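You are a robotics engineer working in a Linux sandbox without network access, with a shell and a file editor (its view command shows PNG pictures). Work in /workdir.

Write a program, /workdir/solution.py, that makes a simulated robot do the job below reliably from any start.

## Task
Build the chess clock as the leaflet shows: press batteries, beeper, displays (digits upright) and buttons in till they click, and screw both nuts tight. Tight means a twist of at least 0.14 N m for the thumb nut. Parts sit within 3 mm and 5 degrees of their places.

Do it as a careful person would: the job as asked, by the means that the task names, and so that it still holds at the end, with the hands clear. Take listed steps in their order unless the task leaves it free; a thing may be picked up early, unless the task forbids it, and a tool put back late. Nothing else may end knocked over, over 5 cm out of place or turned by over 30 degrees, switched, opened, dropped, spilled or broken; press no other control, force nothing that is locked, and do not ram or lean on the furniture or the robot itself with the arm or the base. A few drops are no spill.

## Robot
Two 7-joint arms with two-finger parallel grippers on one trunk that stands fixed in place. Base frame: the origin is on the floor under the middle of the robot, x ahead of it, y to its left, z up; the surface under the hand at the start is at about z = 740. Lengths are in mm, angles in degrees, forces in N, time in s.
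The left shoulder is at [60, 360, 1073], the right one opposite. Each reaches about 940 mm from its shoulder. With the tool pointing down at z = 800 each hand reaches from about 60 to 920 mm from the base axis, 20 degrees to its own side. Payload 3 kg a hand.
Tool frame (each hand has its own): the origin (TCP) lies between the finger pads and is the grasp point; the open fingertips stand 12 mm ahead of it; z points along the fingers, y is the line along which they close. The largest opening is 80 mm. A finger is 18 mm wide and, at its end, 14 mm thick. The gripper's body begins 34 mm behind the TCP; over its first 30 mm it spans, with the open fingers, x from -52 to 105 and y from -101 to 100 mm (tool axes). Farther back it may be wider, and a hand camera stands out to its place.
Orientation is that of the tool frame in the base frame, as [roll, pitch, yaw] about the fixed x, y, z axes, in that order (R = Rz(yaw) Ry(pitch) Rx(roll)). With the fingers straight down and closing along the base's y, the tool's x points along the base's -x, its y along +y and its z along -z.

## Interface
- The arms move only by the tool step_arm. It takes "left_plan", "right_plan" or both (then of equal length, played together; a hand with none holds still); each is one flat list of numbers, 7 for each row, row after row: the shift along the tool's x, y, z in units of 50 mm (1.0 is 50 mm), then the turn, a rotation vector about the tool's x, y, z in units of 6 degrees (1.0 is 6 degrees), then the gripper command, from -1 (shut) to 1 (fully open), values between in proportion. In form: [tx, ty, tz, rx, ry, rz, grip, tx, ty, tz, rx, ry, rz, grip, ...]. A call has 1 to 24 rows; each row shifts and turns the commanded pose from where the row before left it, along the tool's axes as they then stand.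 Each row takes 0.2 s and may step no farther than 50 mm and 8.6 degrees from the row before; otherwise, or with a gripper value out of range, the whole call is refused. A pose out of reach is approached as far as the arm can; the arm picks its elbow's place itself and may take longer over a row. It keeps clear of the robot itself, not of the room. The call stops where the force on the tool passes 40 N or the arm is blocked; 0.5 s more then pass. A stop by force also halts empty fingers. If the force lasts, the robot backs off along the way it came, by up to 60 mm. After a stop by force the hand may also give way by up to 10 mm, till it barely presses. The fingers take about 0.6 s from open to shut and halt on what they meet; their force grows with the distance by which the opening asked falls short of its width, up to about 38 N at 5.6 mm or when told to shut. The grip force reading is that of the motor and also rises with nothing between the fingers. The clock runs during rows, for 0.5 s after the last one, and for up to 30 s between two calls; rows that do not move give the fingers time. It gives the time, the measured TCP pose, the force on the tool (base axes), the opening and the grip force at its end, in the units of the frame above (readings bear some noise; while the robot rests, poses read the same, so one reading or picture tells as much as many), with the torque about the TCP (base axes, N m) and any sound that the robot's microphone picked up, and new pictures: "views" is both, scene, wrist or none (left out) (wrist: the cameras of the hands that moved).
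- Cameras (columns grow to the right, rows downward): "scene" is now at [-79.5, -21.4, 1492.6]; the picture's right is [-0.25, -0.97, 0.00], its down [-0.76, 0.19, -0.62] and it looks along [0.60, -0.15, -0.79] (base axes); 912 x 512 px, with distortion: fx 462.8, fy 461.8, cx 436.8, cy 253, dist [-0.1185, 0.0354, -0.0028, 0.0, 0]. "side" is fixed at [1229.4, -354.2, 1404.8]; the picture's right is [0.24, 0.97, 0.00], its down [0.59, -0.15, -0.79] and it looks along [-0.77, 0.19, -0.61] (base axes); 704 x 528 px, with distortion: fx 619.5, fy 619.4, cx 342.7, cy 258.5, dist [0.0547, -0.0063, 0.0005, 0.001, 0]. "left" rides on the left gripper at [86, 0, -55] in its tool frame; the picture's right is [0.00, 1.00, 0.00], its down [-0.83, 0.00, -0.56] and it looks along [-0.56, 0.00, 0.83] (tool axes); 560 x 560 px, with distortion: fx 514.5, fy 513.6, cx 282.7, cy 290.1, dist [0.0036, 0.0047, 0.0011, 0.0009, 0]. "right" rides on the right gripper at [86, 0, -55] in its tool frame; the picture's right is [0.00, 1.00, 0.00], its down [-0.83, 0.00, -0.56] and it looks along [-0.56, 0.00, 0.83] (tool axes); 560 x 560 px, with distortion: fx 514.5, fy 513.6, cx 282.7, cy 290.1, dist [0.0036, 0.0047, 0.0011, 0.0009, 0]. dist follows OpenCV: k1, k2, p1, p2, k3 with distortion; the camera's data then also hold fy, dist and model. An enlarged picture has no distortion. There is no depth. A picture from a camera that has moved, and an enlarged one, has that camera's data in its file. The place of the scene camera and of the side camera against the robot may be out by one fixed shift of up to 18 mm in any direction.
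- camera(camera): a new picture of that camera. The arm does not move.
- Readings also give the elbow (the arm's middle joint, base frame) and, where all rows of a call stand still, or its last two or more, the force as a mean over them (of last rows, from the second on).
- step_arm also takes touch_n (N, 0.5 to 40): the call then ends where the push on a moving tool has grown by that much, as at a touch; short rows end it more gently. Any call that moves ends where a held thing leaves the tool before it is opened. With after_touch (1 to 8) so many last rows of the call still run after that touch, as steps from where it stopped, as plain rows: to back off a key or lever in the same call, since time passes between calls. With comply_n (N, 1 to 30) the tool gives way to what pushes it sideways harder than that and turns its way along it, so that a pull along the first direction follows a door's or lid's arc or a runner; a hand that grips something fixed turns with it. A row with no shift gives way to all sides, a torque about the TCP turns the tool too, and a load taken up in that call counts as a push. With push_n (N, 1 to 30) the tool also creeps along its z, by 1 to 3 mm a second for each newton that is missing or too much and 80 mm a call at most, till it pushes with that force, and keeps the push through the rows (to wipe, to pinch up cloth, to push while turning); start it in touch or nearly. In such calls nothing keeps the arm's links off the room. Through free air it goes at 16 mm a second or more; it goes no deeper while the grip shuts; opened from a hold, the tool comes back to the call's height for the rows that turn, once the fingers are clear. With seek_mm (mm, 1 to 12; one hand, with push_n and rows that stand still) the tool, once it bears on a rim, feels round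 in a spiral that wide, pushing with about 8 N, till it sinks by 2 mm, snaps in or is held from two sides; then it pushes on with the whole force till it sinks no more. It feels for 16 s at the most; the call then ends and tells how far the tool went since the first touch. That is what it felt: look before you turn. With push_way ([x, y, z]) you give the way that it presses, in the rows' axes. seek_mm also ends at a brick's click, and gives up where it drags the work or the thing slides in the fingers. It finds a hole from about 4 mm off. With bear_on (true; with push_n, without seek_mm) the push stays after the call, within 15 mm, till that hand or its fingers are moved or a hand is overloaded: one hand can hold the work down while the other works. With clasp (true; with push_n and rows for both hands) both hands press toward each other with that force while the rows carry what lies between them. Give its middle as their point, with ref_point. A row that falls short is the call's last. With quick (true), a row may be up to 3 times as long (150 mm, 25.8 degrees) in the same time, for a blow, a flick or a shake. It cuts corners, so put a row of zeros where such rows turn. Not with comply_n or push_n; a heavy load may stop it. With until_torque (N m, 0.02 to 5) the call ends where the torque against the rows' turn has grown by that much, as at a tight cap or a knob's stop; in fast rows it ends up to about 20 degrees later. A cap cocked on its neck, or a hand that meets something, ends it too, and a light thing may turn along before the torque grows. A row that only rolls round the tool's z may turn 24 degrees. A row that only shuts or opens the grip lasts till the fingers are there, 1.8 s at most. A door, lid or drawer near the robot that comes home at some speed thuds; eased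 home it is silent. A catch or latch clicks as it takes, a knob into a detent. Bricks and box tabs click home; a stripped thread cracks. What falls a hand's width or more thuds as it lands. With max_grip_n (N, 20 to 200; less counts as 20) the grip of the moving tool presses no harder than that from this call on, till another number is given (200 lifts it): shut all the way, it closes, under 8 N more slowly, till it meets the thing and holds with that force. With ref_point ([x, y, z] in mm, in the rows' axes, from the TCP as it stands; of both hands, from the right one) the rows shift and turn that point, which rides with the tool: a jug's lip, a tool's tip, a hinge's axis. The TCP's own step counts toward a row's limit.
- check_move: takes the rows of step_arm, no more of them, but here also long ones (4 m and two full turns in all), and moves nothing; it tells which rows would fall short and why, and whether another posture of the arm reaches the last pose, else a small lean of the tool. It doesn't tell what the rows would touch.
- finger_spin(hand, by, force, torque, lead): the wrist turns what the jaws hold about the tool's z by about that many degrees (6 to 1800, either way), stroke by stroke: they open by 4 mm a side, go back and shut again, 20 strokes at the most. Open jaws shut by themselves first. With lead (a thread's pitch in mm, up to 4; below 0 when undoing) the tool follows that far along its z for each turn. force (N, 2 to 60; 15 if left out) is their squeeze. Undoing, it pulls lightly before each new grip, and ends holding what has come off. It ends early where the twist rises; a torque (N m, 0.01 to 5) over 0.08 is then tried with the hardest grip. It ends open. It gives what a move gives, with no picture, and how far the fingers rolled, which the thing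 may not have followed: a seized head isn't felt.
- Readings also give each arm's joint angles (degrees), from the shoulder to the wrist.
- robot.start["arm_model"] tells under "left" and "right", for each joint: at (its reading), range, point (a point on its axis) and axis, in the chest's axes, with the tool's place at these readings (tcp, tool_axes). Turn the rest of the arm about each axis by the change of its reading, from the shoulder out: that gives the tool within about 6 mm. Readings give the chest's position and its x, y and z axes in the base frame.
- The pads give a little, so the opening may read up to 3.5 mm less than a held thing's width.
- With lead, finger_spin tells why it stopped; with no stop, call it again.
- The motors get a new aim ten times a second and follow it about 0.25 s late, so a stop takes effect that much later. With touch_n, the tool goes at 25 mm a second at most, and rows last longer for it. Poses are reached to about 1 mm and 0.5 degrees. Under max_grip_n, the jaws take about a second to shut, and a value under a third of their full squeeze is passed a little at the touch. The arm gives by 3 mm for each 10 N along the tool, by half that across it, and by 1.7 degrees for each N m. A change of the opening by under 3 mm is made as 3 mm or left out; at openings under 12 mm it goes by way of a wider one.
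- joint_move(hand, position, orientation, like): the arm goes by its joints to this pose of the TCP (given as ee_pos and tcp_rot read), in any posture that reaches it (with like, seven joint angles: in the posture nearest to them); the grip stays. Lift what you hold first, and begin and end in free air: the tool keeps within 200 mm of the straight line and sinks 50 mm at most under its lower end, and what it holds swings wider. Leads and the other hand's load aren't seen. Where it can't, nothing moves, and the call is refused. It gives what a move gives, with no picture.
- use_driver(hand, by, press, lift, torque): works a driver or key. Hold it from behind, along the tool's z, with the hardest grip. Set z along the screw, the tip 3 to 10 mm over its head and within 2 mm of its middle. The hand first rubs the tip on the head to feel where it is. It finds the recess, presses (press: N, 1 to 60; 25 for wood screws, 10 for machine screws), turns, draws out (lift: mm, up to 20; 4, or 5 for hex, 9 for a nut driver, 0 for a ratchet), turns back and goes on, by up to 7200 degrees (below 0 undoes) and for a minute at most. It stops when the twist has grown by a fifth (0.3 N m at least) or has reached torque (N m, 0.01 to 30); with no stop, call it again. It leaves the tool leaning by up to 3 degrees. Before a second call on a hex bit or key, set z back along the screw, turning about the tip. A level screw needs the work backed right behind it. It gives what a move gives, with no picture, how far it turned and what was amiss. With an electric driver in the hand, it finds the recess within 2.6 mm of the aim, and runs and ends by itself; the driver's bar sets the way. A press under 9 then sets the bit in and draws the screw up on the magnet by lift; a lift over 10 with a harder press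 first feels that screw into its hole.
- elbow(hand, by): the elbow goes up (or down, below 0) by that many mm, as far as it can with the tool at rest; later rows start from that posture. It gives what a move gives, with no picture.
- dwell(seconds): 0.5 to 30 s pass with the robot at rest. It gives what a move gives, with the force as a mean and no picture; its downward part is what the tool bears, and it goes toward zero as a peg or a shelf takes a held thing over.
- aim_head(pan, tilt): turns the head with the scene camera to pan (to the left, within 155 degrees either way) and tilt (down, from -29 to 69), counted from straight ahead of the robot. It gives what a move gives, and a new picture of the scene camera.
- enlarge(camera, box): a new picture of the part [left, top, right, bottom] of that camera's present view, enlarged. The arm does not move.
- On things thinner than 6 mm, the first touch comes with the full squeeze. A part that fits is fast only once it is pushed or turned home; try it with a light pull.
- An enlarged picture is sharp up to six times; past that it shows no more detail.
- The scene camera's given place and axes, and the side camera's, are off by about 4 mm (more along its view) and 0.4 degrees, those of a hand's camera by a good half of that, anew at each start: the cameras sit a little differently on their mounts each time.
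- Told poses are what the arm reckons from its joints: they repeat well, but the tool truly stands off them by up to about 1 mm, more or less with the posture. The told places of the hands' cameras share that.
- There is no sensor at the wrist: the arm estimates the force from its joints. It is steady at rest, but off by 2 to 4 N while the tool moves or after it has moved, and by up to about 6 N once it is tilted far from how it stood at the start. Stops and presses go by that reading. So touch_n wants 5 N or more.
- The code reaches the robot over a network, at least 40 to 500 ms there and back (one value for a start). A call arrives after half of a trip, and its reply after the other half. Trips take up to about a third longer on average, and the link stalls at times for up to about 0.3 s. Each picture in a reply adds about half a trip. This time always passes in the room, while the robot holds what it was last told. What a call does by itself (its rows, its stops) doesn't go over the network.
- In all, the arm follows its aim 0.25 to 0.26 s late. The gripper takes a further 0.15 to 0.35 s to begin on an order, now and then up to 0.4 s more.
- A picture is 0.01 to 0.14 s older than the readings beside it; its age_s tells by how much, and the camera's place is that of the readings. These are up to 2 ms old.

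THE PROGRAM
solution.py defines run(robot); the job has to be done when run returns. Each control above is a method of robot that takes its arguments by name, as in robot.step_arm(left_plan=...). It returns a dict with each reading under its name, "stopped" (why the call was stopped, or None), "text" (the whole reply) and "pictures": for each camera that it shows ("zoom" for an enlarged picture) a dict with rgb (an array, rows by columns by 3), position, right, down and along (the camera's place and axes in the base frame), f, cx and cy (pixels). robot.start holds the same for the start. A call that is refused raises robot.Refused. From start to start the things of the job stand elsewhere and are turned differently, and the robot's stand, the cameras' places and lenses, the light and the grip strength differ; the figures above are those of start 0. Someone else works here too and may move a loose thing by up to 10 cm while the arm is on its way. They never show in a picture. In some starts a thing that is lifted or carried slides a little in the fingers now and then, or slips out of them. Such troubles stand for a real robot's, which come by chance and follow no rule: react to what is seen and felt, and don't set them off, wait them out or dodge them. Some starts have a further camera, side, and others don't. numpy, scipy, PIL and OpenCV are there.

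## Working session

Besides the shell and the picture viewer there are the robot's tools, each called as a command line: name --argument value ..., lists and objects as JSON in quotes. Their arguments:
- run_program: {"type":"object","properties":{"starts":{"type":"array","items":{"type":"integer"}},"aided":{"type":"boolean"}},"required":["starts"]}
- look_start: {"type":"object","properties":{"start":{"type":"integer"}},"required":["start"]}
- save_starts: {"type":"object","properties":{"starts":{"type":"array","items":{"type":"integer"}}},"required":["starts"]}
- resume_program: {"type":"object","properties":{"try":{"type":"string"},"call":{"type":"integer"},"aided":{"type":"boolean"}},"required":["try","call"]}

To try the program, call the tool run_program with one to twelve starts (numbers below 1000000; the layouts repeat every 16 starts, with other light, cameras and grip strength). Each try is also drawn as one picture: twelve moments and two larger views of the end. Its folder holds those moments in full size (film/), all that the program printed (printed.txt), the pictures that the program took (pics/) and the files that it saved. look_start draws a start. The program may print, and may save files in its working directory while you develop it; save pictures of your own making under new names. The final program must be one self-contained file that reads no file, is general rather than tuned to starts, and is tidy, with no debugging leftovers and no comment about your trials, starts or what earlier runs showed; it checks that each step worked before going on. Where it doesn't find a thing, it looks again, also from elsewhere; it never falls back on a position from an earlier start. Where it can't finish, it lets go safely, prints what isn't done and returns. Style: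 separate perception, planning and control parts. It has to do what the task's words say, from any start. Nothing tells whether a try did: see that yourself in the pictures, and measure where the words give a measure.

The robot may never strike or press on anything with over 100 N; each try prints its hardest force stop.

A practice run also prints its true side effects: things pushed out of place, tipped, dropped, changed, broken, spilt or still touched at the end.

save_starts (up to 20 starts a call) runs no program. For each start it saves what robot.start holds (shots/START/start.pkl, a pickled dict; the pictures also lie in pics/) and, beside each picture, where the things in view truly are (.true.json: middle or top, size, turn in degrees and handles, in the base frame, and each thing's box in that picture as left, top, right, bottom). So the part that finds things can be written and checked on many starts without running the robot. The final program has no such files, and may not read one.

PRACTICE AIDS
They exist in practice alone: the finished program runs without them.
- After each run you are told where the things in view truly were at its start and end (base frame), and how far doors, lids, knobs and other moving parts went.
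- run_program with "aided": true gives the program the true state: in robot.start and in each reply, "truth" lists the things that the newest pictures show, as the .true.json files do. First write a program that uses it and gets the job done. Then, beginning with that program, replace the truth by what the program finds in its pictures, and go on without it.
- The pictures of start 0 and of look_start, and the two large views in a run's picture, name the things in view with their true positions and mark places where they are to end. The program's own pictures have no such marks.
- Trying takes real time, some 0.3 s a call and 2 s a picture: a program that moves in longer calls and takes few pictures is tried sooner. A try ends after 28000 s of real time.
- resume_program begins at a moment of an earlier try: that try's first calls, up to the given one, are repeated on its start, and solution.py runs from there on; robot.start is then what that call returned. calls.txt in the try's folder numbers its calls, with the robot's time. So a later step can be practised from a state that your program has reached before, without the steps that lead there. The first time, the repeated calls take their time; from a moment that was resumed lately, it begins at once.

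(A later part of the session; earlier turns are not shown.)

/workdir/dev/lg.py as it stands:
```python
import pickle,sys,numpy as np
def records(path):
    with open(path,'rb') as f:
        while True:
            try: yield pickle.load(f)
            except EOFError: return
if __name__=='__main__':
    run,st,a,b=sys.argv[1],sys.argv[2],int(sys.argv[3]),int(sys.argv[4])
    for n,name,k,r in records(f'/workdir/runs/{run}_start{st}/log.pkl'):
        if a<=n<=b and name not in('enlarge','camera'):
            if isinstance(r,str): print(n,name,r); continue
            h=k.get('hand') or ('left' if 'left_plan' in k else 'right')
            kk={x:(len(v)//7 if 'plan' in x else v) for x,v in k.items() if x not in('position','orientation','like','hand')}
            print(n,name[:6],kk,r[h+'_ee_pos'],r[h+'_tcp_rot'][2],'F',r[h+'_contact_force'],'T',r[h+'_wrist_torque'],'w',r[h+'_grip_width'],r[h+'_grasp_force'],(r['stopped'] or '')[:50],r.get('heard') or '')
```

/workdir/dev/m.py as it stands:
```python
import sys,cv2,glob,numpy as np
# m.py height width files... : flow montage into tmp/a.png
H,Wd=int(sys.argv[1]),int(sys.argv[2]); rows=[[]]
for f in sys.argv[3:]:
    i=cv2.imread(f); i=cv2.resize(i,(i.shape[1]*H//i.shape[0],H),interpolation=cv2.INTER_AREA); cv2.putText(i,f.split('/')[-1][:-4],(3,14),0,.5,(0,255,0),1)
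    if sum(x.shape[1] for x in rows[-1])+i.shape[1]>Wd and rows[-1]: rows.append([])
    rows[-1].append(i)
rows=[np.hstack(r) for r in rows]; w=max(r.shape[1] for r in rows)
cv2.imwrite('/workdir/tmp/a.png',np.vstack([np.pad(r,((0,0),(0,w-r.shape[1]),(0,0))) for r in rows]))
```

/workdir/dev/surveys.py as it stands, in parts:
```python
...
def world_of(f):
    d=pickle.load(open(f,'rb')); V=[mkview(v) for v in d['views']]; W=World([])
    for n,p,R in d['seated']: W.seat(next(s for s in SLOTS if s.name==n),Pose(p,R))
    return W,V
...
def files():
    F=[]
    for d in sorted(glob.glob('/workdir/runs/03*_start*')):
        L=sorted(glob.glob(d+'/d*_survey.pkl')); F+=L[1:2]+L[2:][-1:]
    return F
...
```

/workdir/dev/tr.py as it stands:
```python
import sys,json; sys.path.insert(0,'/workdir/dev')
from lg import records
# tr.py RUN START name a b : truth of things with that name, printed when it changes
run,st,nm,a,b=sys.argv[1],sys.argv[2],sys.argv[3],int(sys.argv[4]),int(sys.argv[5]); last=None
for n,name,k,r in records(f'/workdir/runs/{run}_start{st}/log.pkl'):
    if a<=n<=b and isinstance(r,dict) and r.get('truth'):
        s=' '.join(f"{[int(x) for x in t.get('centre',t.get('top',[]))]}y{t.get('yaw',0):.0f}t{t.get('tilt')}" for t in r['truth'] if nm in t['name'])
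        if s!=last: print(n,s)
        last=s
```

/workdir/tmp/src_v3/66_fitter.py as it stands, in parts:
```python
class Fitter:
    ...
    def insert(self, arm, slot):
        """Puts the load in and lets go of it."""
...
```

```bash
cd /workdir && cat src/30_view.py; cat dev/surveys.py; cat dev/debug.py
```

```text
class View:
    """An undistorted picture with its camera; correction is the camera's error on its mount."""

    def __init__(self, picture, correction=None, palette=None):
        self.focal = np.array([picture["f"], picture.get("fy", picture["f"])], float)
        self.centre = np.array([picture["cx"], picture["cy"]], float)
        self.rgb = np.ascontiguousarray(picture["rgb"])
        if "dist" in picture:
            matrix = np.diag([*self.focal, 1.0])
            matrix[:2, 2] = self.centre
            self.rgb = cv2.undistort(self.rgb, matrix, np.array(picture["dist"], float))
        self.size = np.array(self.rgb.shape[1::-1])
        self.told = camera_pose(picture)
        self.camera = self.told @ (correction or Pose())
        self.smooth = cv2.GaussianBlur(self.rgb.astype(np.float32), (0, 0), 0.8)
        self.palette = palette or Palette(self.rgb)
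        self.screens = []                   # (shape, pose) of things that hide parts of the view

    def screened(self, screens):
        """The same view with more things in the way."""
        view = copy.copy(self)
        view.screens = self.screens + screens
        return view

    def project(self, points):
        local = self.camera.inverse()(points)
        return local[..., :2] / np.maximum(local[..., 2:], 1e-3) * self.focal + self.centre

    def rays(self, pixels):
        """Directions through the pixels, each one unit deep."""
        flat = (np.asarray(pixels, float) - self.centre) / self.focal
        return np.concatenate([flat, np.ones_like(flat[..., :1])], -1) @ self.camera.R.T

    def at_height(self, pixels, z):
        rays = self.rays(pixels)
        return self.camera.p + rays * ((z - self.camera.p[2]) / rays[..., 2:])

    def depth(self, points):
        return (np.asarray(points, float) - self.camera.p) @ self.camera.R[:, 2]

    def scale(self, point):
        """Pixels per mm at that point."""
        return float(self.focal[0] / max(self.depth(point), 1.0))

    def contains(self, pixels, margin=0.0):
        return ((pixels >= margin) & (pixels <= self.size - 1 - margin)).all(-1)

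    def hidden(self, points, skin=-0.6):
        covered = np.zeros(len(points), bool)
        for shape, pose in self.screens:
            inverse = pose.inverse()
            covered |= shape.hides(inverse(self.camera.p), inverse(points), skin)
        return covered

    def shows(self, points):
        points = np.atleast_2d(points)
        return self.contains(self.project(points)) & ~self.hidden(points)

    def expected_colours(self, shape, pose, pixels):
        """The colours that the shape would give these pixels."""
        names = shape.colours_along(pose.inverse()(self.camera.p), self.rays(pixels.reshape(-1, 2)) @ pose.R)
        return names.reshape(pixels.shape[:-1])

    def colours(self, pixels):
        return self.palette.shares(sample(self.smooth, pixels))


def camera_pose(picture):
    axes = np.array([picture["right"], picture["down"], picture["along"]], float).T
    left, _, right = np.linalg.svd(axes)
    return Pose(picture["position"], left @ right)


def stitched(pictures):
    """One picture from enlarged parts of the same view."""
    focal = float(np.median([picture["f"] for picture in pictures]))
    spans = [np.array([[0, 0], np.array(picture["rgb"].shape[1::-1]) - 1]) - [picture["cx"], picture["cy"]]
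             for picture in pictures]
    corners = np.vstack([span * focal / picture["f"] for span, picture in zip(spans, pictures)])
    centre, size = -corners.min(0), np.ptp(corners, axis=0).astype(int)
    rgb = np.zeros((size[1], size[0], 3), np.uint8)
    for picture in pictures:
        gain = focal / picture["f"]
        shift = centre - gain * np.array([picture["cx"], picture["cy"]])
        cv2.warpAffine(np.ascontiguousarray(picture["rgb"]), np.c_[gain * np.eye(2), shift], size.tolist(),
                       rgb, cv2.INTER_LINEAR, cv2.BORDER_TRANSPARENT)
    return {**pictures[0], "rgb": rgb, "f": focal, "cx": centre[0], "cy": centre[1]}


def sample(image, pixels):
    """Bilinear values of an image at a two-dimensional array of pixel places."""
    pixels = pixels.astype(np.float32)
    return cv2.remap(image, pixels[..., 0], pixels[..., 1], cv2.INTER_LINEAR,
                     borderMode=cv2.BORDER_REPLICATE)


def pixel_grid(low, high, step):
    return np.stack(np.meshgrid(np.arange(low[0], high[0], step), np.arange(low[1], high[1], step)), -1)


class Edges:
    """The edge points of a shape that a view shows, and where the picture has their edges."""

    def __init__(self, view, shape, pose):
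        self.view, self.shape, self.pose = view, shape, pose
        self.scale = view.scale(pose.p)
        eye = pose.inverse()(view.camera.p)
        sharp, tangents, shifts = shape.edges(eye)
        points = sharp + shifts
        pixels = view.project(pose(points))
        along = view.project(pose(points + 0.1 * tangents)) - pixels
        keep = view.contains(pixels, 4) & (np.linalg.norm(along, axis=1) > 0.025 * self.scale)
        keep[keep] = ~shape.hides(eye, sharp[keep]) & ~view.hidden(pose(sharp[keep]))
        self.points, self.pixels = points[keep], pixels[keep]
        self.normals = unit(along[keep]) @ np.array([[0.0, 1.0], [-1.0, 0.0]])
        self.found = np.zeros(len(self.points))
        self.weights = np.zeros(len(self.points))

    def __len__(self):
        return len(self.points)

    def _profiles(self, offsets, breadth):
        sideways = self.normals[:, ::-1] * [1, -1]
        line = self.pixels[:, None] + offsets[None, :, None] * self.normals[:, None]
        return sum(sample(self.view.smooth, line + shift * sideways[:, None])
                   for shift in (-breadth, 0, breadth)) / 3

    def match_colour(self, reach):
        """Finds along each normal, within reach (mm), where the colours change as they should."""
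        sides = [self.view.expected_colours(self.shape, self.pose, self.pixels + step * self.scale * self.normals)
                 for step in (-0.7, 0.7)]
        before, after = (np.maximum(colour_weights(names, self.shape.colour), 0) for names in sides)
        pitch = max(0.6, reach * self.scale / 14)
        depth = max(3, int(round(1.2 * self.scale / pitch)))
        count = int(np.ceil(reach * self.scale / pitch)) + depth
        offsets = (np.arange(2 * count) - count + 0.5) * pitch
        profile = np.einsum("pok,pk->po", self.view.palette.shares(self._profiles(offsets, 1.0)), before - after)
        sums = np.pad(np.cumsum(profile, 1), ((0, 0), (1, 0)))
        drop = (2 * sums[:, depth:-depth] - sums[:, :-2 * depth] - sums[:, 2 * depth:]) / depth
        places = np.arange(depth - count, count - depth + 1) * pitch
        best = (drop * np.exp(-0.7 * (places / (reach * self.scale)) ** 2)).argmax(1)
        self.found = places[best]
        self.weights = np.clip((drop[np.arange(len(best)), best] - 0.2) / 0.3, 0, 1)

    def evidence(self, reach, pitch):
        """For each point and each offset along its normal (pixels), how clear a step lies there."""
        count = int(np.ceil(reach / pitch)) + 2
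        profile = self._profiles(np.arange(-count, count + 1) * pitch, 1.5)
        slope = np.linalg.norm(profile[:, 2:] - profile[:, :-2], axis=2)
        peak = (slope[:, 1:-1] >= slope[:, :-2]) & (slope[:, 1:-1] > slope[:, 2:])
        excess = np.maximum(slope[:, 1:-1] - 2 * np.median(slope), 0)
        return peak * excess / (excess + 8)

    def match_contrast(self, reach):
        """Finds along each normal, within reach (mm), the clearest step in the picture."""
        reach = max(1.5, reach * self.scale)
        pitch = max(0.5, reach / 12)
        count = int(np.ceil(reach / pitch)) + 3
        offsets = np.arange(-count, count + 1) * pitch
        profile = self._profiles(offsets, 1.5)
        slope = np.linalg.norm(profile[:, 4:] - profile[:, :-4], axis=2)
        middle, places = slope[:, 1:-1], offsets[3:-3]
        peak = (middle >= slope[:, :-2]) & (middle > slope[:, 2:])
        best = (peak * np.sqrt(middle) * np.exp(-(places / reach) ** 2)).argmax(1)
        rows = np.arange(len(best))
        before, top, after = slope[rows, best], slope[rows, best + 1], slope[rows, best + 2]
        bend = np.minimum(before - 2 * top + after, -1e-6)
        self.found = places[best] + pitch * np.clip((before - after) / (2 * bend), -0.5, 0.5)
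        self.weights = peak[rows, best] * np.clip((top - 4.0) / 14.0, 0, 1)

    def misses(self, pose):
        """How far, in pixels, the edges at this pose lie from those found."""
        return ((self.view.project(pose(self.points)) - self.pixels) * self.normals).sum(1) - self.found

    def slopes(self, pose):
        """Change of the misses with a nudge of the pose."""
        view, world = self.view, pose(self.points)
        local = view.camera.inverse()(world)
        scaled = self.normals * view.focal / local[:, 2:]
        gradient = np.c_[scaled, -(scaled * local[:, :2]).sum(1) / local[:, 2]] @ view.camera.R.T
        return np.c_[gradient, np.radians(np.cross(world - pose.p, gradient))]

    def trust(self, misses, reach):
        """Least-squares weights that pass over stray matches; the wider the search, the less."""
        noise = max(0.6, 0.4 * reach * self.scale)
        return self.weights / (1 + (misses / noise) ** 2) ** 2 / (2 * noise) ** 2


def matched_edges(views, shape, pose, by_colour, reach):
    """For each view that shows the shape, its edges with their matches."""
    edges = [seen for seen in (Edges(view, shape, pose) for view in views) if len(seen)]
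    for seen in edges:
        (seen.match_colour if by_colour else seen.match_contrast)(reach)
    return edges


ROUGH_STAGES = [(True, 6.0), (True, 3.5), (True, 2.0), (True, 1.2)]
FINE_STAGES = [(False, 1.0), (False, 0.7), (False, 0.45), (False, 0.35)]


def fit(views, shape, pose, spread, stages=ROUGH_STAGES + FINE_STAGES, prior=None):
    """The pose at which the shape's edges meet the pictures'; spread is the doubt about prior."""
    prior, firmness = prior or pose, np.diag(np.asarray(spread, float) ** -2)
    for by_colour, reach in stages:
        edges = matched_edges(views, shape, pose, by_colour, reach)
        for _ in range(3):
            matrix, pull = firmness.copy(), firmness @ prior.offset_from(pose)
            for seen in edges:
                misses, slopes = seen.misses(pose), seen.slopes(pose)
                weighted = slopes.T * seen.trust(misses, reach)
                matrix += weighted @ slopes
                pull -= weighted @ misses
            pose = pose.nudged(np.linalg.solve(matrix, pull))
    return pose


def edge_support(views, shape, pose):
    """The share of the shape's visible edges that the pictures bear out."""
    shares = [seen.weights * np.exp(-(seen.found / max(1.2, 0.4 * seen.scale)) ** 2)
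              for seen in matched_edges(views, shape, pose, False, 0.8)]
    return float(np.concatenate(shares).mean()) if shares else 0.0


def vote(views, shape, pose, spread):
    """The pose, within about that spread, at which most of the shape's edges fall on the pictures'."""
    spread, pitch, half = np.asarray(spread, float), 0.15, 40
    edges = [seen for seen in (Edges(view, shape, pose) for view in views) if len(seen)]
    if not edges:
        return pose
    table = np.vstack([seen.evidence(half * pitch * seen.scale - 1e-6, pitch * seen.scale) for seen in edges])
    slopes = np.vstack([seen.slopes(pose) / seen.scale for seen in edges])
    every = len(table) // 400 + 1
    table, slopes = table[::every], slopes[::every]
    random, rows = np.random.default_rng(0), np.arange(len(table))
    best, scatter = np.zeros((1, 6)), np.diag(spread ** 2)
    for blur in (0.7, 0.5, 0.35, 0.25, 0.2):
        blurred = np.max([np.roll(table, step, 1) * np.exp(-0.5 * (step * pitch / blur) ** 2) for step in range(-9, 10)], 0)
        steps = best[random.integers(len(best), size=3000)] + random.multivariate_normal(np.zeros(6), scatter, 3000)
        steps = np.vstack([best, np.zeros(6), steps])
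        columns = np.round(steps @ slopes.T / pitch).astype(int).clip(-half, half) + half
        scores = blurred[rows, columns].mean(1) - 0.004 * ((steps / spread) ** 2).sum(1)
        best = steps[np.argsort(-scores)[:40]]
        scatter = np.linalg.inv(slopes.T @ slopes / len(slopes) / (0.3 * blur) ** 2 + np.diag(4 / spread ** 2))
    return pose.nudged(best[0])


def refine(views, shape, pose, spread):
    """The fit that begins where the vote falls."""
    return fit(views, shape, vote(views, shape, pose, spread), spread, FINE_STAGES[2:], pose)


"""Benchmark of World.survey on dumped surveys: surveys.py [pattern]"""
import sys; sys.path.insert(0,'/workdir/dev')
import os; os.environ['OMP_NUM_THREADS']=os.environ['OPENBLAS_NUM_THREADS']='1'
from dumps import *
from lg import records
import multiprocessing as mp
cv2.setNumThreads(1)
NAMES={'circuit board':'board','clock cover':'cover','clock display':'display','push button':'button','thumb nut':'nut','clock case':'case'}
def truth_at(d,n):
    T=None
    for i,name,k,r in records(d+'/log.pkl'):
        if i>n: break
        if isinstance(r,dict) and r.get('truth') and name=='aim_head': T=r['truth']
    return T
def world_of(f):
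    d=pickle.load(open(f,'rb')); V=[mkview(v) for v in d['views']]; W=World([])
    for n,p,R in d['seated']: W.seat(next(s for s in SLOTS if s.name==n),Pose(p,R))
    return W,V
def one(f):
    n=int(os.path.basename(f)[1:5]); T=truth_at(os.path.dirname(f),n); W,V=world_of(f); t0=time.time()
    RAW['survey'](W,*V); dt=time.time()-t0; out=[]
    C=next((np.array(t['centre']) for t in T if t['name']=='clock case'),None)
    left=[t for t in W.things if t.kind in PARTS]
    for t in T:
        k=NAMES.get(t['name'],t['name']); c=np.array(t['centre'])
        if k=='case':
            if W.clock.pose is None or np.linalg.norm(W.clock.centre[:2]-c[:2])>25: out.append('MISS case')
            continue
        m=[x for x in left if x.kind.name==k and np.linalg.norm(x.centre[:2]-c[:2])<25]
        if m:
            x=min(m,key=lambda x:np.linalg.norm(x.centre-c)); left.remove(x)
            if k in('display','board','cover') and abs(x.pose.tilt-t['tilt'])>30: out.append(f'TILT {k}')
        elif not any(s.kind.name==k for s in W.seated) or np.linalg.norm(c[:2]-C[:2])>85: out.append(f'miss {k}{[int(v) for v in c]}')
    nuts=[x for x in left if x.kind is NUT]
    out+=[f'FALSE {x.kind.name}{[int(v) for v in x.centre]}' for x in left if x not in nuts[:1]]
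    out+=[f'no {k.name}' for k in (LEAFLET,*TRAYS,NUT) if W.unseen(k)]
    for x in W.of_kind(*TRAYS):
        if abs(wrap(x.pose.yaw+90))>10: out.append(f'YAW {x.kind.name} {x.pose.yaw:.0f}')
    for x in W.of_kind(LEAFLET): out.append(f'#{x.pose.p[0]:.0f},{x.pose.p[1]:.0f},{x.pose.yaw:.0f}')
    return f,out,dt
def files():
    F=[]
    for d in sorted(glob.glob('/workdir/runs/03*_start*')):
        L=sorted(glob.glob(d+'/d*_survey.pkl')); F+=L[1:2]+L[2:][-1:]
    return F
if __name__=='__main__':
    F=[f for f in files() if len(sys.argv)<2 or sys.argv[1] in f]
    with mp.Pool(2) as p: R=p.map(one,F)
    for f,out,dt in R:
        if any(o[0]!='#' for o in out): print(f[14:-11],'; '.join(out))
    print(len(R),'surveys, time max %.1f'%max(r[2] for r in R))

# ---- dev layer
import pickle, base64, os, time, traceback
DBG={'n':0,'calls':0}
def note(*a): print(f"[{DBG['calls']}]",*a,flush=True)
def overlay(views,shape,pose,tag):
    ims=[]
    for view in views:
        im=np.clip(view.rgb[...,::-1]*(170/max(np.percentile(view.rgb,97),60)),0,255).astype('u1').copy()
        for u in Edges(view,shape,pose).pixels: cv2.circle(im,(int(u[0]*16),int(u[1]*16)),14,(255,255,0),-1,cv2.LINE_AA,4)
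        ims.append(im)
    DBG['n']+=1; cv2.imwrite(f"o{DBG['calls']:04d}_{tag.replace(' ','_')}.jpg",np.hstack(ims))
def dump(tag,**k):
    for key,v in k.items():
        if key=='views': k[key]=[dict(rgb=w.rgb,focal=w.focal,centre=w.centre,camera=(w.camera.p,w.camera.R),told=(w.told.p,w.told.R),cast=w.palette.cast,screens=[(shape_name(s),P.p,P.R) for s,P in w.screens]) for w in v]
        elif isinstance(v,Pose): k[key]=(v.p,v.R)
    pickle.dump(k,open(f"d{DBG['calls']:04d}_{tag.replace(' ','_')}.pkl",'wb'))
def shape_name(s):
    for k in [CASE,*PARTS,*TRAYS]:
        if k.shape is s: return k.name
    return round(2*s.boxes[0,:,1].mean().__abs__()-14) if len(s.boxes)==6 else 'clock'
RAW={}
def wrap_method(cls,name):
    def deco(f):
        old=RAW[name]=getattr(cls,name); setattr(cls,name,lambda self,*a,**k:f(old,self,*a,**k))
    return deco
def r1(v): return np.round(np.asarray(v,float),1).tolist()
def logcall(name,k,r):
    if DBG.get('replay'): return
    if isinstance(r,dict): r={**r,'pictures':{c:{**p,'rgb':cv2.imencode('.png',p['rgb'])[1] if DBG.get('full') else None} for c,p in (r.get('pictures') or {}).items()}}
    with open('log.pkl','ab') as f: pickle.dump((DBG['calls'],name,k,r),f)
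@wrap_method(Link,'__init__')
def _(old,self,robot):
    old(self,robot); logcall('start',{},robot.start)
    if 'STATE' in globals():
        pic=dict(rgb=np.random.randint(90,110,(560,560,3)).astype('u1'),f=514.,cx=280.,cy=280.,position=[0,0,0],right=[1,0,0],down=[0,1,0],along=[0,0,1])
        self.readings['pictures']={'left':pic,'right':pic}
@wrap_method(Link,'call')
def _(old,self,name,**k):
    try: r=old(self,name,**k)
    except Setback as e: DBG['calls']+=1; logcall(name,k,str(e)); raise
    DBG['calls']+=1; logcall(name,k,r)
    if r.get('heard') or (r['stopped'] and "row's line" not in r['stopped']): note('   !',name,r.get('heard',''),(r['stopped'] or '')[:110])
    if name=='finger_spin': note(r[k['hand']+'_ee_pos'],'   ',[l[:150] for l in r['text'].split('\n') if not l.startswith(('left','right','chest','head p','time_s','heard'))])
    return r
@wrap_method(Inspector,'calibrate_hand')
def _(old,self,arm):
    old(self,arm); note('calib',arm.name,r1(arm.correction.offset_from(Pose())),self.world.clock.pose)
@wrap_method(World,'measured')
def _(old,self,views,thing):
    P=old(self,views,thing); overlay(views,thing.kind.shape,P,'m_'+thing.kind.name); dump('m',views=views,kind=thing.kind.name,pose=P,before=thing.pose)
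    note(' measured',thing.kind.name,r1(P(thing.kind.middle)),'tilt%.1f'%P.tilt,'d',r1(P(thing.kind.middle)-thing.centre),'sup',[round(edge_support([v],thing.kind.shape,P),2) for v in views]); return P
@wrap_method(World,'tracked')
def _(old,self,views):
    P=old(self,views); k=self.clock.kind; overlay(views,k.shape,P,'t'); note(' clock',r1(P.offset_from(self.clock.pose)[[0,1,2,5]]),'sup',[round(edge_support([v],k.shape,P),2) for v in views]); return P
_held=held_pose
def held_pose(view,shape,believed):
    P,slid=_held(view,shape,believed); n=shape_name(shape); overlay([view],shape,P,'h_'+n); dump('h',views=[view],kind=n,pose=P,before=believed)
    note(' held',n,r1(P.offset_from(believed)),'sup%.2f'%edge_support([view],shape,P),'SLID' if slid else ''); return P,slid
@wrap_method(Inspector,'confirm')
def _(old,self,views,kind,pose,failure):
    DBG['last']=(views,kind,pose); DBG['sup']=edge_support(views,kind.shape,pose)
    if DBG['sup']<self.LEAST_SUPPORT: overlay(views,kind.shape,pose,'FAIL'); dump('fail',views=views,kind=kind.name,pose=pose)
    return old(self,views,kind,pose,failure)
@wrap_method(Inspector,'look_closely')
def _(old,self,arm,thing):
    b=thing.pose; old(self,arm,thing); note(' close',r1(thing.pose.offset_from(b)),'sup%.2f'%DBG['sup']); overlay(DBG['last'][0],thing.kind.shape,thing.pose,'c')
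@wrap_method(Inspector,'look_across')
def _(old,self,taker,giver):
    P=old(self,taker,giver); note(' across',r1(P.offset_from(giver.pose@giver.load.pose)),'sup%.2f'%DBG['sup']); overlay(DBG['last'][0],giver.load.kind.shape,P,'x'); return P
_best_refined=best_refined
def best_refined(views,shape,guesses,spread):
    P=_best_refined(views,shape,guesses,spread); DBG['br']=(views,P); return P
@wrap_method(World,'sits')
def _(old,self,views,slot):
    ok=old(self,views,slot); V,P=DBG['br']; note(' seat',slot.name,r1(P.offset_from(self.clock.pose@self.seated[slot])),'sup%.2f'%edge_support(V,slot.kind.shape,P),'' if ok else 'BAD')
    if not ok: overlay(V,slot.kind.shape,P,'BADSEAT')
    return ok
@wrap_method(World,'survey')
def _(old,self,wide,close):
    old(self,wide,close); miss=[(k.name,self.unseen(k)) for k in [LEAFLET,*TRAYS,*PARTS] if self.unseen(k)]; note(' survey unseen',miss)
    im=np.clip(close.rgb[...,::-1]*(190/max(np.percentile(close.rgb,97),60)),0,255).astype('u1').copy()
    for t in self.things:
        for u in Edges(close,t.kind.shape,t.pose).pixels: cv2.circle(im,(int(u[0]*16),int(u[1]*16)),14,(255,255,0),-1,cv2.LINE_AA,4)
    cv2.imwrite(f"o{DBG['calls']:04d}_survey.jpg",im); dump('survey',views=[wide,close],seated=[(s.name,P.p,P.R) for s,P in self.seated.items()])
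@wrap_method(World,'discover')
def _(old,self,view):
    n=len(self.things); old(self,view)
    for t in self.things[n:]: note(' discovered',t.kind.name,r1(t.centre),round(t.pose.tilt))
@wrap_method(Inspector,'resight')
def _(old,self,view,thing,reach):
    try: old(self,view,thing,reach)
    except Setback: overlay([view],thing.kind.shape,thing.pose,'LOST'); dump('lost',views=[view],kind=thing.kind.name,pose=thing.pose); raise
@wrap_method(Inspector,'search')
def _(old,self,kind):
    if not self.world.of_kind(kind): note(' SEARCH',kind.name)
    old(self,kind)
@wrap_method(Handler,'set_down')
def _(old,self,arm,poses):
    DBG['ref']=None; t=arm.load.thing; old(self,arm,poses); note(' DOWN',t.kind.name,arm.name,t.pose)
@wrap_method(Handler,'hand_over')
def _(old,self,arm):
    note(' handover'); return old(self,arm)
@wrap_method(Handler,'grip')
def _(old,self,arm,thing,grasp,tool):
    old(self,arm,thing,grasp,tool); note(' grip',arm.name,thing.kind.name,arm.width,'at',r1(arm.load.pose.p),'err',r1((tool.inverse()@arm.pose).offset_from(Pose())))
@wrap_method(Arm,'swing')
def _(old,self,pose,joints):
    note(' swing',r1(self.joints),r1(joints)); old(self,pose,joints)
def save_state(job,tag):
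    W=job.world; pk=lambda P:(P.p,P.R)
    S=dict(calls=DBG['calls'],outline=W.outline,things=[('clock' if t is W.clock else t.kind.name,pk(t.pose),t.doubt) for t in W.things],seated=[(s.name,pk(P)) for s,P in W.seated.items()],head=pk(job.inspector.head_correction),
      arms=[dict(cor=pk(a.correction),cast=a.palette.cast,opening=a.opening,aim=pk(a.aim),drift=a.drift,lens=(a.lens.focal,a.lens.centre),kin=a.kinematics.__dict__|dict(efforts={},tool=pk(a.kinematics.tool)),load=a.load and (a.load.kind.name,pk(a.load.pose),a.load.width)) for a in job.crew.arms])
    pickle.dump(S,open(f"s{DBG['calls']:04d}_{tag.replace(' ','_')}.pkl",'wb'))
def load_state(job,S):
    W=job.world; K={k.name:k for k in [CASE,LEAFLET,*TRAYS,*PARTS]}; DBG['calls']=S['calls']; W.outline=S['outline']; job.inspector.head_correction=Pose(*S['head'])
    for n,P in S['seated']: W.seat(next(s for s in SLOTS if s.name==n),Pose(*P))
    for n,P,d in S['things']:
        t=W.clock if n=='clock' else Thing(K[n],None); t.pose,t.doubt=Pose(*P),d; W.things.append(t)
    for a,s in zip(job.crew.arms,S['arms']):
        a.calibrated=True; a.correction=Pose(*s['cor']); a.palette=Palette.__new__(Palette); a.palette.cast=s['cast']; a.opening=s['opening']; a.aim=Pose(*s['aim']); a.drift=s['drift']; a.lens.focal,a.lens.centre=s['lens']
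        a.kinematics.__dict__.update(s['kin']|dict(tool=Pose(*s['kin']['tool'])))
        if s['load']: a.load=Load(Thing(K[s['load'][0]],Pose()),Pose(*s['load'][1]),s['load'][2])
import sys as _sys, builtins as _b
def quiet(f):
    """All prints go to notes.txt; only the last lines are echoed."""
    def g(robot):
        if DBG.get('replay'): return f(robot)
        out=_sys.stdout; _sys.stdout=open('notes.txt','w')
        try: f(robot)
        except Exception: traceback.print_exc(file=_sys.stdout)
        finally: _sys.stdout.close(); _sys.stdout=out; print(''.join(l[:160]+'\n' for l in open('notes.txt').read().split('\n')[-2:-1]))
    return g
@wrap_method(Fitter,'lower')
def _(old,self,arm,slot,tool,frame):
    DBG['ref']=(tool,frame); save_state(DBG['job'],'above '+slot.name); note(' frame',r1(frame.offset_from(self.world.clock.pose))); old(self,arm,slot,tool,frame)
@wrap_method(Arm,'feel')
def _(old,self,shift,force,pace=2.0):
    t=old(self,shift,force,pace)
    if DBG.get('ref') and self.load: tool,frame=DBG['ref']; note('  feel',force,t,r1(frame.R.T@(self.pose.p-tool.p)),'F',r1(self.force),'w',self.width)
    return t
@wrap_method(Job,'__init__')
def _(old,self,robot):
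    old(self,robot); DBG['job']=self
    if 'STATE' in globals(): load_state(self,STATE)
@wrap_method(Job,'install')
def _(old,self,slot):
    note('==',slot.name); old(self,slot); DBG['ref']=None; save_state(self,slot.name)
@wrap_method(Handler,'look_from')
def _(old,self,pick,backs):
    DBG['ref']=None
    if backs[0]>100: note(' pick',pick.thing.kind.name,pick.arm.name,round(pick.cost),r1(pick.thing.centre))
    return old(self,pick,backs)
@wrap_method(Job,'steps')
def _(old,self):
    skip=[s.name for s in SLOTS[:FIRST]]
    for i,(name,action,needed) in enumerate(old(self)):
        if 'STATE' in globals() and (i<3 or any(s.name in name for s in self.world.seated)): continue
        if any(n in name for n in skip): continue
        def traced(action=action):
            try: action()
            except Setback: raise
            except Exception: traceback.print_exc(file=_sys.stdout); raise
        yield name,traced,needed
        if i==2: save_state(self,'begun')
        if name==globals().get('LAST'): return
@wrap_method(Setback,'__init__')
def _(old,self,*a):
    old(self,*a); note(' SB',str(a[0])[:150])
run=quiet(run)
```

```bash
cd /workdir && cat dev/n.sh; dev/n.sh 032 43 690 880 150; echo ------; dev/n.sh 032 37 520 600 150
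```

```text
#!/bin/bash
# n.sh RUN START a b [width]
awk -v a=$3 -v b=$4 -F'[][]' '/^\[/{if($2>=a&&$2<=b)print}' /workdir/runs/$1_start$2/notes.txt | cut -c1-${5:-120}
[691]  measured nut [621.1, -334.1, 750.3] tilt90.0 d [-0.2, -0.1, 0.7] sup [0.74, 0.79]
[694]  close [-0.1, -0.0, -0.0, 0.0, 0.0, -0.2] sup0.82
[699]  grip right nut 18.6 at [9.0, 0.0, 5.9] err [-0.1, 0.4, 0.2, 0.2, 0.4, -0.0]
[703]  held nut [0.3, 0.3, 0.0, -0.0, -0.0, 0.0] sup0.74 
[707]  DOWN nut right at [ 660.  -120.   749.8], turned -90.0, tilted 90.0
[707]  pick nut left 13 [660.0, -127.0, 749.8]
[709]  swing [7.1, -21.4, -38.0, 139.6, -15.1, 58.5, -20.8] [-31.2, -16.9, -1.7, 140.3, -0.6, 56.6, -32.5]
[713]  swing [18.5, 53.9, 35.0, 60.7, -28.8, 73.3, -40.1] [37.9, 48.4, 1.2, 62.2, -1.0, 69.4, -51.0]
[720]  measured nut [661.1, -126.0, 749.9] tilt90.0 d [0.0, -0.1, 0.2] sup [0.75, 0.76]
[723]  close [-0.0, 0.3, -0.0, 0.0, 0.0, 0.3] sup0.80
[728]  grip left nut 18.6 at [-1.3, 0.0, 5.6] err [-0.2, -0.3, 0.4, 0.1, 0.1, -0.3]
[729]  handover
[732]  held nut [0.3, 0.1, 0.2, -0.0, 0.2, -0.0] sup0.84 
[732]  SB the nut has slid in the fingers
[733] == right nut
[736]  held nut [0.3, 0.0, 0.3, 0.0, -0.1, -0.0] sup0.81 
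[740]  DOWN nut left at [690.   40.  749.8], turned -90.0, tilted 90.0
[740]  pick nut left 16 [690.0, 33.0, 749.8]
[747]  measured nut [691.2, 31.3, 749.7] tilt90.0 d [0.3, -0.2, 0.0] sup [0.66, 0.75]
[750]  close [-0.2, -0.0, 0.0, 0.0, 0.0, -0.2] sup0.83
[755]  grip left nut 18.0 at [-2.1, 0.0, 10.1] err [0.8, 0.0, -0.0, 0.1, -0.1, 0.2]
[756]  handover
[759]  held nut [1.4, 0.1, 0.4, 0.0, 0.5, 0.0] sup0.86 
[759]  SB the nut has slid in the fingers
[763]  held nut [1.3, 0.1, 0.5, 0.0, 0.4, 0.0] sup0.88 
[767]  DOWN nut left at [690.   40.  749.8], turned -90.0, tilted 90.0
[776]  survey unseen []
[776] == right nut
[776]  pick nut left 19 [691.4, 32.4, 749.8]
[783]  measured nut [690.1, 32.1, 749.8] tilt90.0 d [0.0, -0.2, 0.2] sup [0.82, 0.82]
[786]  close [0.0, 0.2, -0.0, 0.0, -0.0, -0.0] sup0.86
[791]  grip left nut 18.0 at [-1.8, 0.0, 9.6] err [0.5, 0.2, 0.4, -0.1, -0.1, 0.0]
[792]  handover
[795]  held nut [1.2, 0.1, 0.4, -0.0, 0.9, -0.0] sup0.83 
[795]  SB the nut has slid in the fingers
[796] == right nut
[799]  held nut [1.1, 0.2, 0.4, -0.0, 0.7, -0.0] sup0.83 
[803]  DOWN nut left at [690.   40.  749.8], turned -90.0, tilted 90.0
[803]  pick nut left 15 [690.0, 33.0, 749.8]
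[810]  measured nut [690.1, 32.9, 749.6] tilt90.0 d [-0.1, -0.2, -0.2] sup [0.66, 0.74]
[813]  close [0.1, 0.3, -0.0, -0.0, -0.0, -0.2] sup0.85
[818]  grip left nut 18.3 at [-0.8, 0.0, 9.8] err [-0.6, -0.3, 0.3, 0.1, 0.0, 0.3]
[822]  held nut [-0.1, 0.1, -0.2, 0.0, 0.1, 0.0] sup0.85 
[826]  DOWN nut left at [690.   40.  749.8], turned -90.0, tilted 90.0
[826]  pick nut left 15 [690.0, 33.0, 749.8]
[833]  measured nut [690.6, 32.6, 749.9] tilt90.0 d [-0.3, -0.0, 0.2] sup [0.67, 0.75]
[836]  close [0.3, 0.1, -0.0, 0.0, 0.0, -0.1] sup0.85
[841]  grip left nut 18.0 at [-1.0, 0.0, 10.1] err [-0.4, -0.3, -0.0, -0.0, 0.1, 0.1]
[845]  held nut [0.1, 0.1, 0.1, -0.0, 0.2, -0.0] sup0.83 
[849]  DOWN nut left at [690.   40.  749.8], turned -90.0, tilted 90.0
[849]  pick nut left 15 [690.0, 33.0, 749.8]
[856]  measured nut [690.7, 32.0, 749.7] tilt90.0 d [0.2, -0.1, -0.0] sup [0.69, 0.75]
[859]  close [0.3, -0.2, -0.0, 0.0, -0.0, -0.5] sup0.86
[864]  grip left nut 18.0 at [-1.1, 0.0, 10.5] err [-0.2, 0.5, -0.5, 0.0, -0.4, 0.0]
[868]  held nut [0.3, 0.1, 0.1, -0.0, 0.4, -0.0] sup0.83 
[872]  DOWN nut left at [690.   40.  749.8], turned -90.0, tilted 90.0
[872]  SB the right nut cannot be brought to the clock
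------
[521]   feel 6 True [-0.1, 0.9, 9.5] F [0.0, 1.8, 0.0] w 9.0
[523]   feel 6 True [-0.3, 0.8, 9.4] F [0.3, 1.4, -0.5] w 9.0
[525]   feel 6 True [-0.7, -0.3, 9.5] F [0.3, 1.6, -1.1] w 9.0
[527]   feel 6 True [0.2, 0.4, 9.3] F [0.5, 2.4, -0.4] w 9.0
[529]   feel 6 True [0.5, 0.1, 9.4] F [-0.3, 1.9, 0.1] w 9.0
[531]   feel 6 True [-0.4, -0.3, 9.3] F [0.8, 2.9, -1.2] w 9.0
[533]   feel 6 True [-0.7, 2.0, 9.4] F [0.5, 3.3, -1.1] w 9.0
[535]   feel 6 True [0.5, -0.3, 9.5] F [0.3, 3.8, 0.1] w 9.0
[537]   feel 6 True [0.2, 1.5, 9.4] F [0.3, 1.5, 0.0] w 9.0
[539]   feel 6 True [-1.1, 0.3, 9.5] F [0.6, 1.8, -0.5] w 9.0
[541]   feel 6 True [-0.1, -1.3, 6.4] F [1.5, 1.4, 0.3] w 9.0
[543]   feel 6 True [-0.7, 1.5, 9.6] F [-0.3, 1.4, -0.6] w 9.0
[545]   feel 6 True [1.2, -0.1, 9.4] F [0.4, 2.1, -0.2] w 9.0
[547]   feel 6 True [-1.2, -0.3, 9.4] F [0.2, 1.6, 0.3] w 9.0
[549]   feel 6 True [-1.0, 1.1, 9.6] F [0.1, 2.7, 0.0] w 9.0
[551]   feel 6 True [-1.0, -1.0, 9.7] F [0.4, 2.1, -0.3] w 9.0
[553]   feel 6 True [-0.7, 2.2, 9.3] F [0.8, 1.5, 0.3] w 9.0
[555]   feel 6 True [-0.1, -1.7, 6.3] F [1.4, 2.1, 0.2] w 9.0
[557]   feel 6 True [0.4, 2.1, 9.3] F [-0.3, 2.7, 0.3] w 9.0
[559]   feel 6 True [1.3, -1.2, 6.5] F [0.0, 2.7, 0.3] w 9.0
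[561]   feel 6 True [1.4, 1.3, 9.7] F [-0.2, 2.0, 0.7] w 9.0
[561]  SB the rocker bar does not go in
[562] == rocker bar
[566]  held rocker bar [-0.0, 0.1, 0.3, -0.0, -0.8, 0.1] sup0.84 
[571]  DOWN rocker bar right at [ 480. -100.  745.], turned -90.0, tilted 0.0
[571]  pick rocker bar right 14 [480.0, -100.0, 745.0]
[579]  measured rocker bar [480.7, -98.3, 744.1] tilt0.0 d [0.2, 0.5, -0.7] sup [0.94, 0.71]
[579]  SB there is no room for the fingers round the rocker bar
[591]  survey unseen [('rocker bar', 1)]
[591] == rocker bar
[591]  SEARCH rocker bar
[594]  discovered rocker bar [483.3, -97.2, 752.1] 0
[594]  pick rocker bar left 14 [483.3, -97.2, 752.1]
```

```bash
cd /workdir && dev/n.sh 032 37 480 520 150; python3 dev/tr.py 032 37 "rocker bar" 480 560 | head -20; python3 dev/tr.py 032 37 "clock case" 480 560 | head; ls runs/032_start37 | grep -E "^o0(49|50|51)"
```

```text
[480]  clock [0.7, 0.0, 0.4, 0.0] sup [0.57]
[482]  held button [0.8, 0.1, -0.2, -0.1, 0.1, -0.0] sup0.88 
[483]  clock [0.2, 0.0, -0.0, 0.0] sup [0.53, 0.59]
[483]  frame [0.1, -0.0, 0.0, -0.0, -0.1, 0.0]
[487]   feel 6 True [0.4, 0.4, 0.7] F [-1.7, 0.1, 3.2] w 11.3
[488]    ! step_arm snap stopped in row 9 (left hand): the force on the tool changed by as much as was asked; the commanded pose now li
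[488]   feel 12 True [0.6, -0.0, -0.3] F [-0.8, -0.9, 1.5] w 11.3
[490] == rocker bar
[490]  pick rocker bar right 8 [572.7, -279.5, 759.8]
[492]  swing [25.8, -35.0, -43.3, 146.5, -26.1, 63.1, 0.5] [-19.8, -25.3, -0.8, 147.9, -0.4, 57.4, -20.4]
[501]  measured rocker bar [572.5, -279.2, 758.9] tilt0.0 d [-0.2, 0.3, -0.6] sup [0.98, 0.89]
[504]  close [0.2, 1.0, 0.1, 0.0, -0.0, 0.0] sup0.94
[509]  grip right rocker bar 9.2 at [19.7, 0.0, 9.9] err [0.3, 0.8, 0.1, -0.2, 0.0, -0.0]
[513]  held rocker bar [-0.0, -0.2, -0.4, -0.0, 1.0, -0.0] sup0.84 
[514]  clock [-0.6, 0.0, 0.5, 0.5] sup [0.56]
[516]  held rocker bar [-0.0, -0.0, -2.8, 0.0, -0.5, -0.1] sup0.99 SLID
[517]  clock [0.0, -0.0, 0.2, 0.0] sup [0.57, 0.43]
[517]  frame [0.0, 0.0, 0.0, 0.0, 0.0, 0.0]
480 [572, -280, 760]y-90t0
509 [571, -280, 760]y-90t0
510 [572, -280, 790]y-90t0
511 [622, -94, 860]y-87t0
512 [623, -94, 861]y-87t0
515 [622, -94, 802]y-87t1
517 [621, -94, 801]y-87t1
518 [622, -94, 794]y-87t0
519 [623, -93, 787]y-87t0
520 [623, -94, 782]y-87t1
521 [624, -94, 779]y-87t1
522 [623, -94, 781]y-87t1
523 [623, -93, 779]y-87t1
524 [622, -93, 781]y-87t1
525 [622, -93, 779]y-87t1
526 [623, -94, 781]y-87t1
527 [623, -94, 779]y-87t1
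528 [623, -95, 781]y-87t1
529 [623, -95, 779]y-87t1
530 [622, -93, 781]y-87t1
480 [587, -94, 764]y-87t0
o0501_m_rocker_bar.jpg
o0504_c.jpg
o0513_h_rocker_bar.jpg
o0514_t.jpg
o0516_h_rocker_bar.jpg
o0517_t.jpg
```

```bash
cd /workdir && python3 dev/m.py 560 1700 runs/032_start37/o0513_h_rocker_bar.jpg runs/032_start37/o0514_t.jpg runs/032_start37/o0517_t.jpg; python3 dev/lg.py 032 37 513 522 | cut -c1-220; cat dev/tr.py
```

```text
515 step_a {'right_plan': 3} [620.5, -72.8, 810.7] -86.7 F [0.6, 1.5, -0.2] T [-0.09, 0.17, 0.12] w 9.0 39.9  
518 step_a {'right_plan': 1} [620.5, -72.6, 803.2] -86.7 F [0.1, 2.4, 0.0] T [-0.04, 0.07, 0.04] w 9.0 40.6  
519 step_a {'right_plan': 7} [621.4, -72.6, 795.5] -86.7 F [-0.3, 1.5, -0.2] T [-0.01, 0.02, 0.15] w 9.0 39.5  
520 step_a {'right_plan': 5} [621.3, -73.0, 790.8] -86.7 F [0.3, 2.0, 0.2] T [-0.01, 0.1, 0.07] w 9.0 40.4  
521 step_a {'right_plan': 14, 'touch_n': 6} [622.0, -72.8, 787.7] -86.7 F [0.0, 1.8, 0.0] T [-0.07, 0.18, 0.06] w 9.0 39.5 stopped in row 7 (right hand): the force on the to 
522 step_a {'right_plan': 8} [621.3, -72.9, 789.4] -86.7 F [0.3, 1.7, -1.5] T [-0.11, 0.16, 0.01] w 9.0 40.4  
import sys,json; sys.path.insert(0,'/workdir/dev')
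from lg import records
# tr.py RUN START name a b : truth of things with that name, printed when it changes
run,st,nm,a,b=sys.argv[1],sys.argv[2],sys.argv[3],int(sys.argv[4]),int(sys.argv[5]); last=None
for n,name,k,r in records(f'/workdir/runs/{run}_start{st}/log.pkl'):
    if a<=n<=b and isinstance(r,dict) and r.get('truth'):
        s=' '.join(f"{[int(x) for x in t.get('centre',t.get('top',[]))]}y{t.get('yaw',0):.0f}t{t.get('tilt')}" for t in r['truth'] if nm in t['name'])
        if s!=last: print(n,s)
        last=s
```

View /workdir/tmp/a.png

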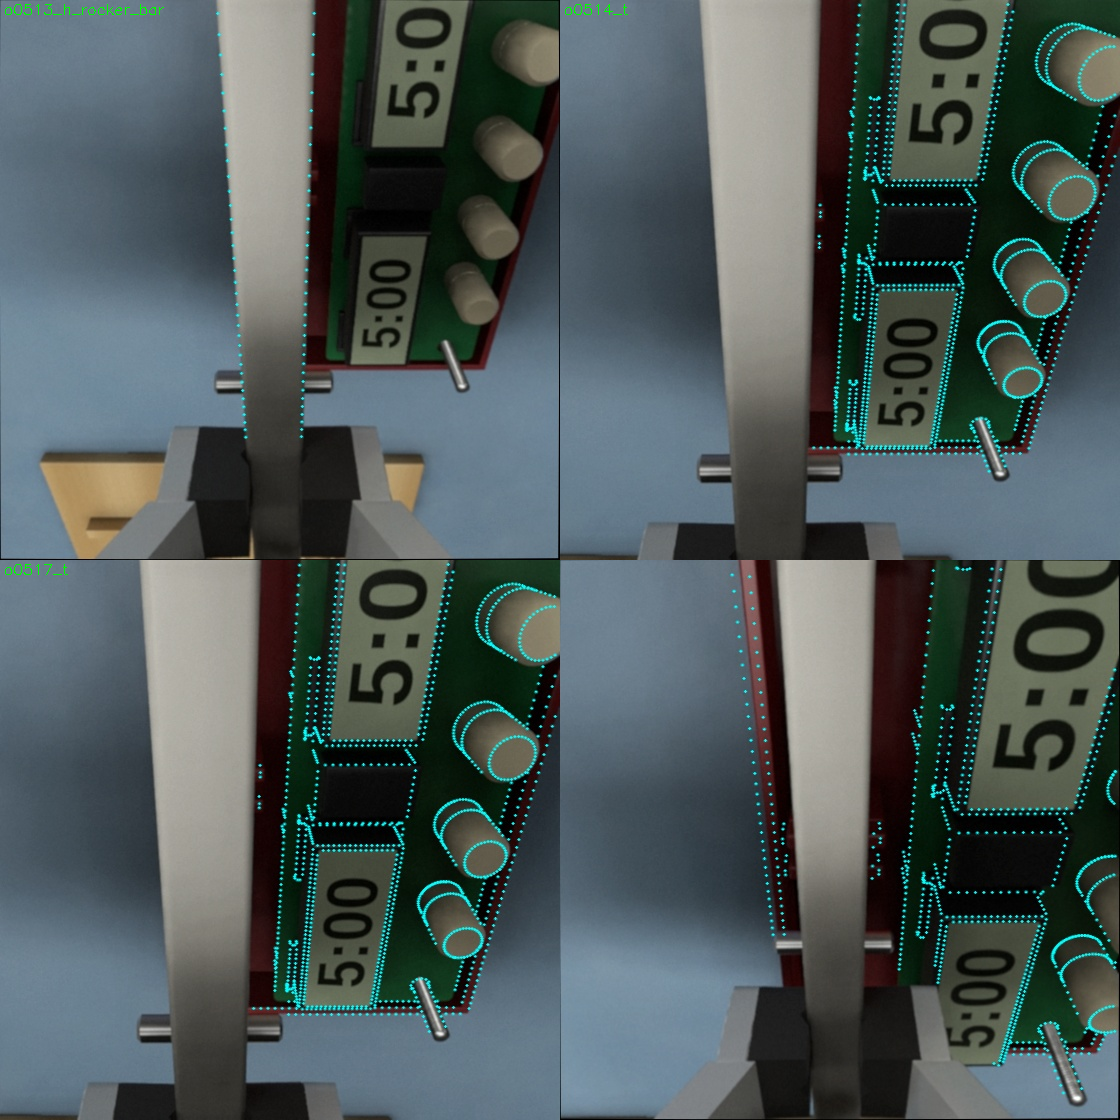

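```bash
cd /workdir && cat tmp/t2.py; cat dev/dumps.py; ls runs/032_start36/*survey*; cat > tmp/t3.py <<'E'
import sys; sys.path.insert(0,'/workdir/dev')
from surveys import *
ims=[]
for f in files():
    W,V=world_of(f); w=V[0]
    if f.endswith(sorted(glob.glob(os.path.dirname(f)+'/d*_survey.pkl'))[1][-16:]):
        ims.append(cv2.putText(cv2.resize(w.rgb[:330,150:750,::-1].copy(),(400,220),interpolation=cv2.INTER_AREA),f.split('/')[3][-7:],(5,15),0,0.5,(0,255,0)))
while len(ims)%4: ims.append(ims[0]*0)
cv2.imwrite('tmp/a.png',np.vstack([np.hstack(ims[i:i+4]) for i in range(0,len(ims),4)]))
E
python3 tmp/t3.py
```

```text
import sys; sys.path.insert(0,'/workdir/dev')
from surveys import *
cases=[('032_start36/d0033',[572,-230,760],ROCKER),('032_start36/d0033',[541,-288,754],BUTTON),('032_start36/d0033',[690,-477,746],BUTTON),('032_start37/d0591',[480,-99,745],ROCKER),('032_start38/d0033',[407,-36,747],DISPLAY),('032_start38/d0033',[655,181,747],DISPLAY),('032_start44/d0032',[814,73,746],BUTTON),('032_start45/d0038',[591,-249,754],BUTTON),('032_start44/d0686',[617,341,760],DISPLAY),('032_start36/d0033',[860,0,800],LEAFLET)]
ims=[]
for f,c,k in cases:
    W,V=world_of(f'/workdir/runs/{f}_survey.pkl'); v=V[1]; u=v.project(np.array(c,float)); r=int(max(k.span*.7,25)*v.scale(np.array(c,float))) if k is not LEAFLET else 100
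    crop=np.pad(v.rgb,((r,r),(r,r),(0,0)))[int(u[1]):int(u[1])+2*r,int(u[0]):int(u[0])+2*r]
    sh=v.palette.shares(cv2.blur(crop,(3,3))); col=np.array([(200,100,0),(40,90,140),(0,0,200),(0,150,0),(150,255,150),(0,0,0),(0,128,255),(0,255,255),(255,0,255),(255,255,255)],float)
    ims.append(np.vstack([cv2.resize(crop[...,::-1].astype('u1'),(280,280)),cv2.resize((sh@col).astype('u1'),(280,280))]))
    s=None
    if k is not LEAFLET: s=best_near(v,k,u,740+8*(c[2]>752),12)
    print(f,k.name,np.round(tints(cv2.blur(crop,(3,3))[r,r])-v.palette.cast,2),'cast',np.round(v.palette.cast,2),s and (round(s.score,2),round(colour_support(v,k,s.pose),2),round(edge_support([v],k.shape,s.pose),2),np.round(s.centre)))
cv2.imwrite('/workdir/tmp/a.png',np.vstack([np.hstack(ims[:5]),np.hstack(ims[5:])]))
import sys,glob,pickle,time; sys.path.insert(0,'/workdir/dev'); from replay import load
g=load(); globals().update(g); import os; os.chdir('/workdir')
K={k.name:k for k in [CASE,LEAFLET,*TRAYS,*PARTS]}
def mkview(d):
    v=View.__new__(View); v.rgb=d['rgb']; v.focal,v.centre=d['focal'],d['centre']; v.size=np.array(v.rgb.shape[1::-1]); v.camera=Pose(*d['camera']); v.told=Pose(*d['told'])
    v.smooth=cv2.GaussianBlur(v.rgb.astype(np.float32),(0,0),0.8); v.palette=Palette.__new__(Palette); v.palette.cast=d['cast']
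    v.screens=[(K[n].shape if isinstance(n,str) else fingers_shape(int(n)),Pose(p,R)) for n,p,R in d['screens'] if n!='clock']; return v
def rd(f):
    d=pickle.load(open(f,'rb')); d['views']=[mkview(v) for v in d['views']]
    for k in('pose','before'):
        if k in d: d[k]=Pose(*d[k])
    d['K']=K.get(d['kind']); d['f']=f; return d
def dumps(pat): return (rd(f) for f in sorted(glob.glob('/workdir/runs/'+pat)))
def draw(items,name='/workdir/tmp/a.png',H=400,W=1600):
    ims=[]
    for view,shape,pose,tag in items:
        im=np.clip(view.rgb[...,::-1]*(190/max(np.percentile(view.rgb,97),40)),0,255).astype('u1').copy()
        for u in Edges(view,shape,pose).pixels: cv2.circle(im,(int(u[0]*16),int(u[1]*16)),16,(255,255,0),-1,cv2.LINE_AA,4)
        im=cv2.resize(im,(H,H),interpolation=cv2.INTER_AREA); cv2.putText(im,tag,(3,14),0,.5,(0,255,0),1); ims.append(im)
    n=W//H; ims+=[ims[0]*0]*(-len(ims)%n); cv2.imwrite(name,np.vstack([np.hstack(ims[i:i+n]) for i in range(0,len(ims),n)]))
runs/032_start36/d0011_survey.pkl
runs/032_start36/d0033_survey.pkl
runs/032_start36/d0288_survey.pkl
runs/032_start36/d0313_survey.pkl
runs/032_start36/d0425_survey.pkl
runs/032_start36/d0513_survey.pkl
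runs/032_start36/d0621_survey.pkl
runs/032_start36/d0655_survey.pkl
runs/032_start36/d0694_survey.pkl
runs/032_start36/d0702_survey.pkl
runs/032_start36/d0710_survey.pkl
runs/032_start36/d0718_survey.pkl
runs/032_start36/d0726_survey.pkl
runs/032_start36/d0734_survey.pkl
runs/032_start36/d0798_survey.pkl
runs/032_start36/o0011_survey.jpg
runs/032_start36/o0033_survey.jpg
runs/032_start36/o0288_survey.jpg
runs/032_start36/o0313_survey.jpg
runs/032_start36/o0425_survey.jpg
runs/032_start36/o0513_survey.jpg
runs/032_start36/o0621_survey.jpg
runs/032_start36/o0655_survey.jpg
runs/032_start36/o0694_survey.jpg
runs/032_start36/o0702_survey.jpg
runs/032_start36/o0710_survey.jpg
runs/032_start36/o0718_survey.jpg
runs/032_start36/o0726_survey.jpg
runs/032_start36/o0734_survey.jpg
runs/032_start36/o0798_survey.jpg
```

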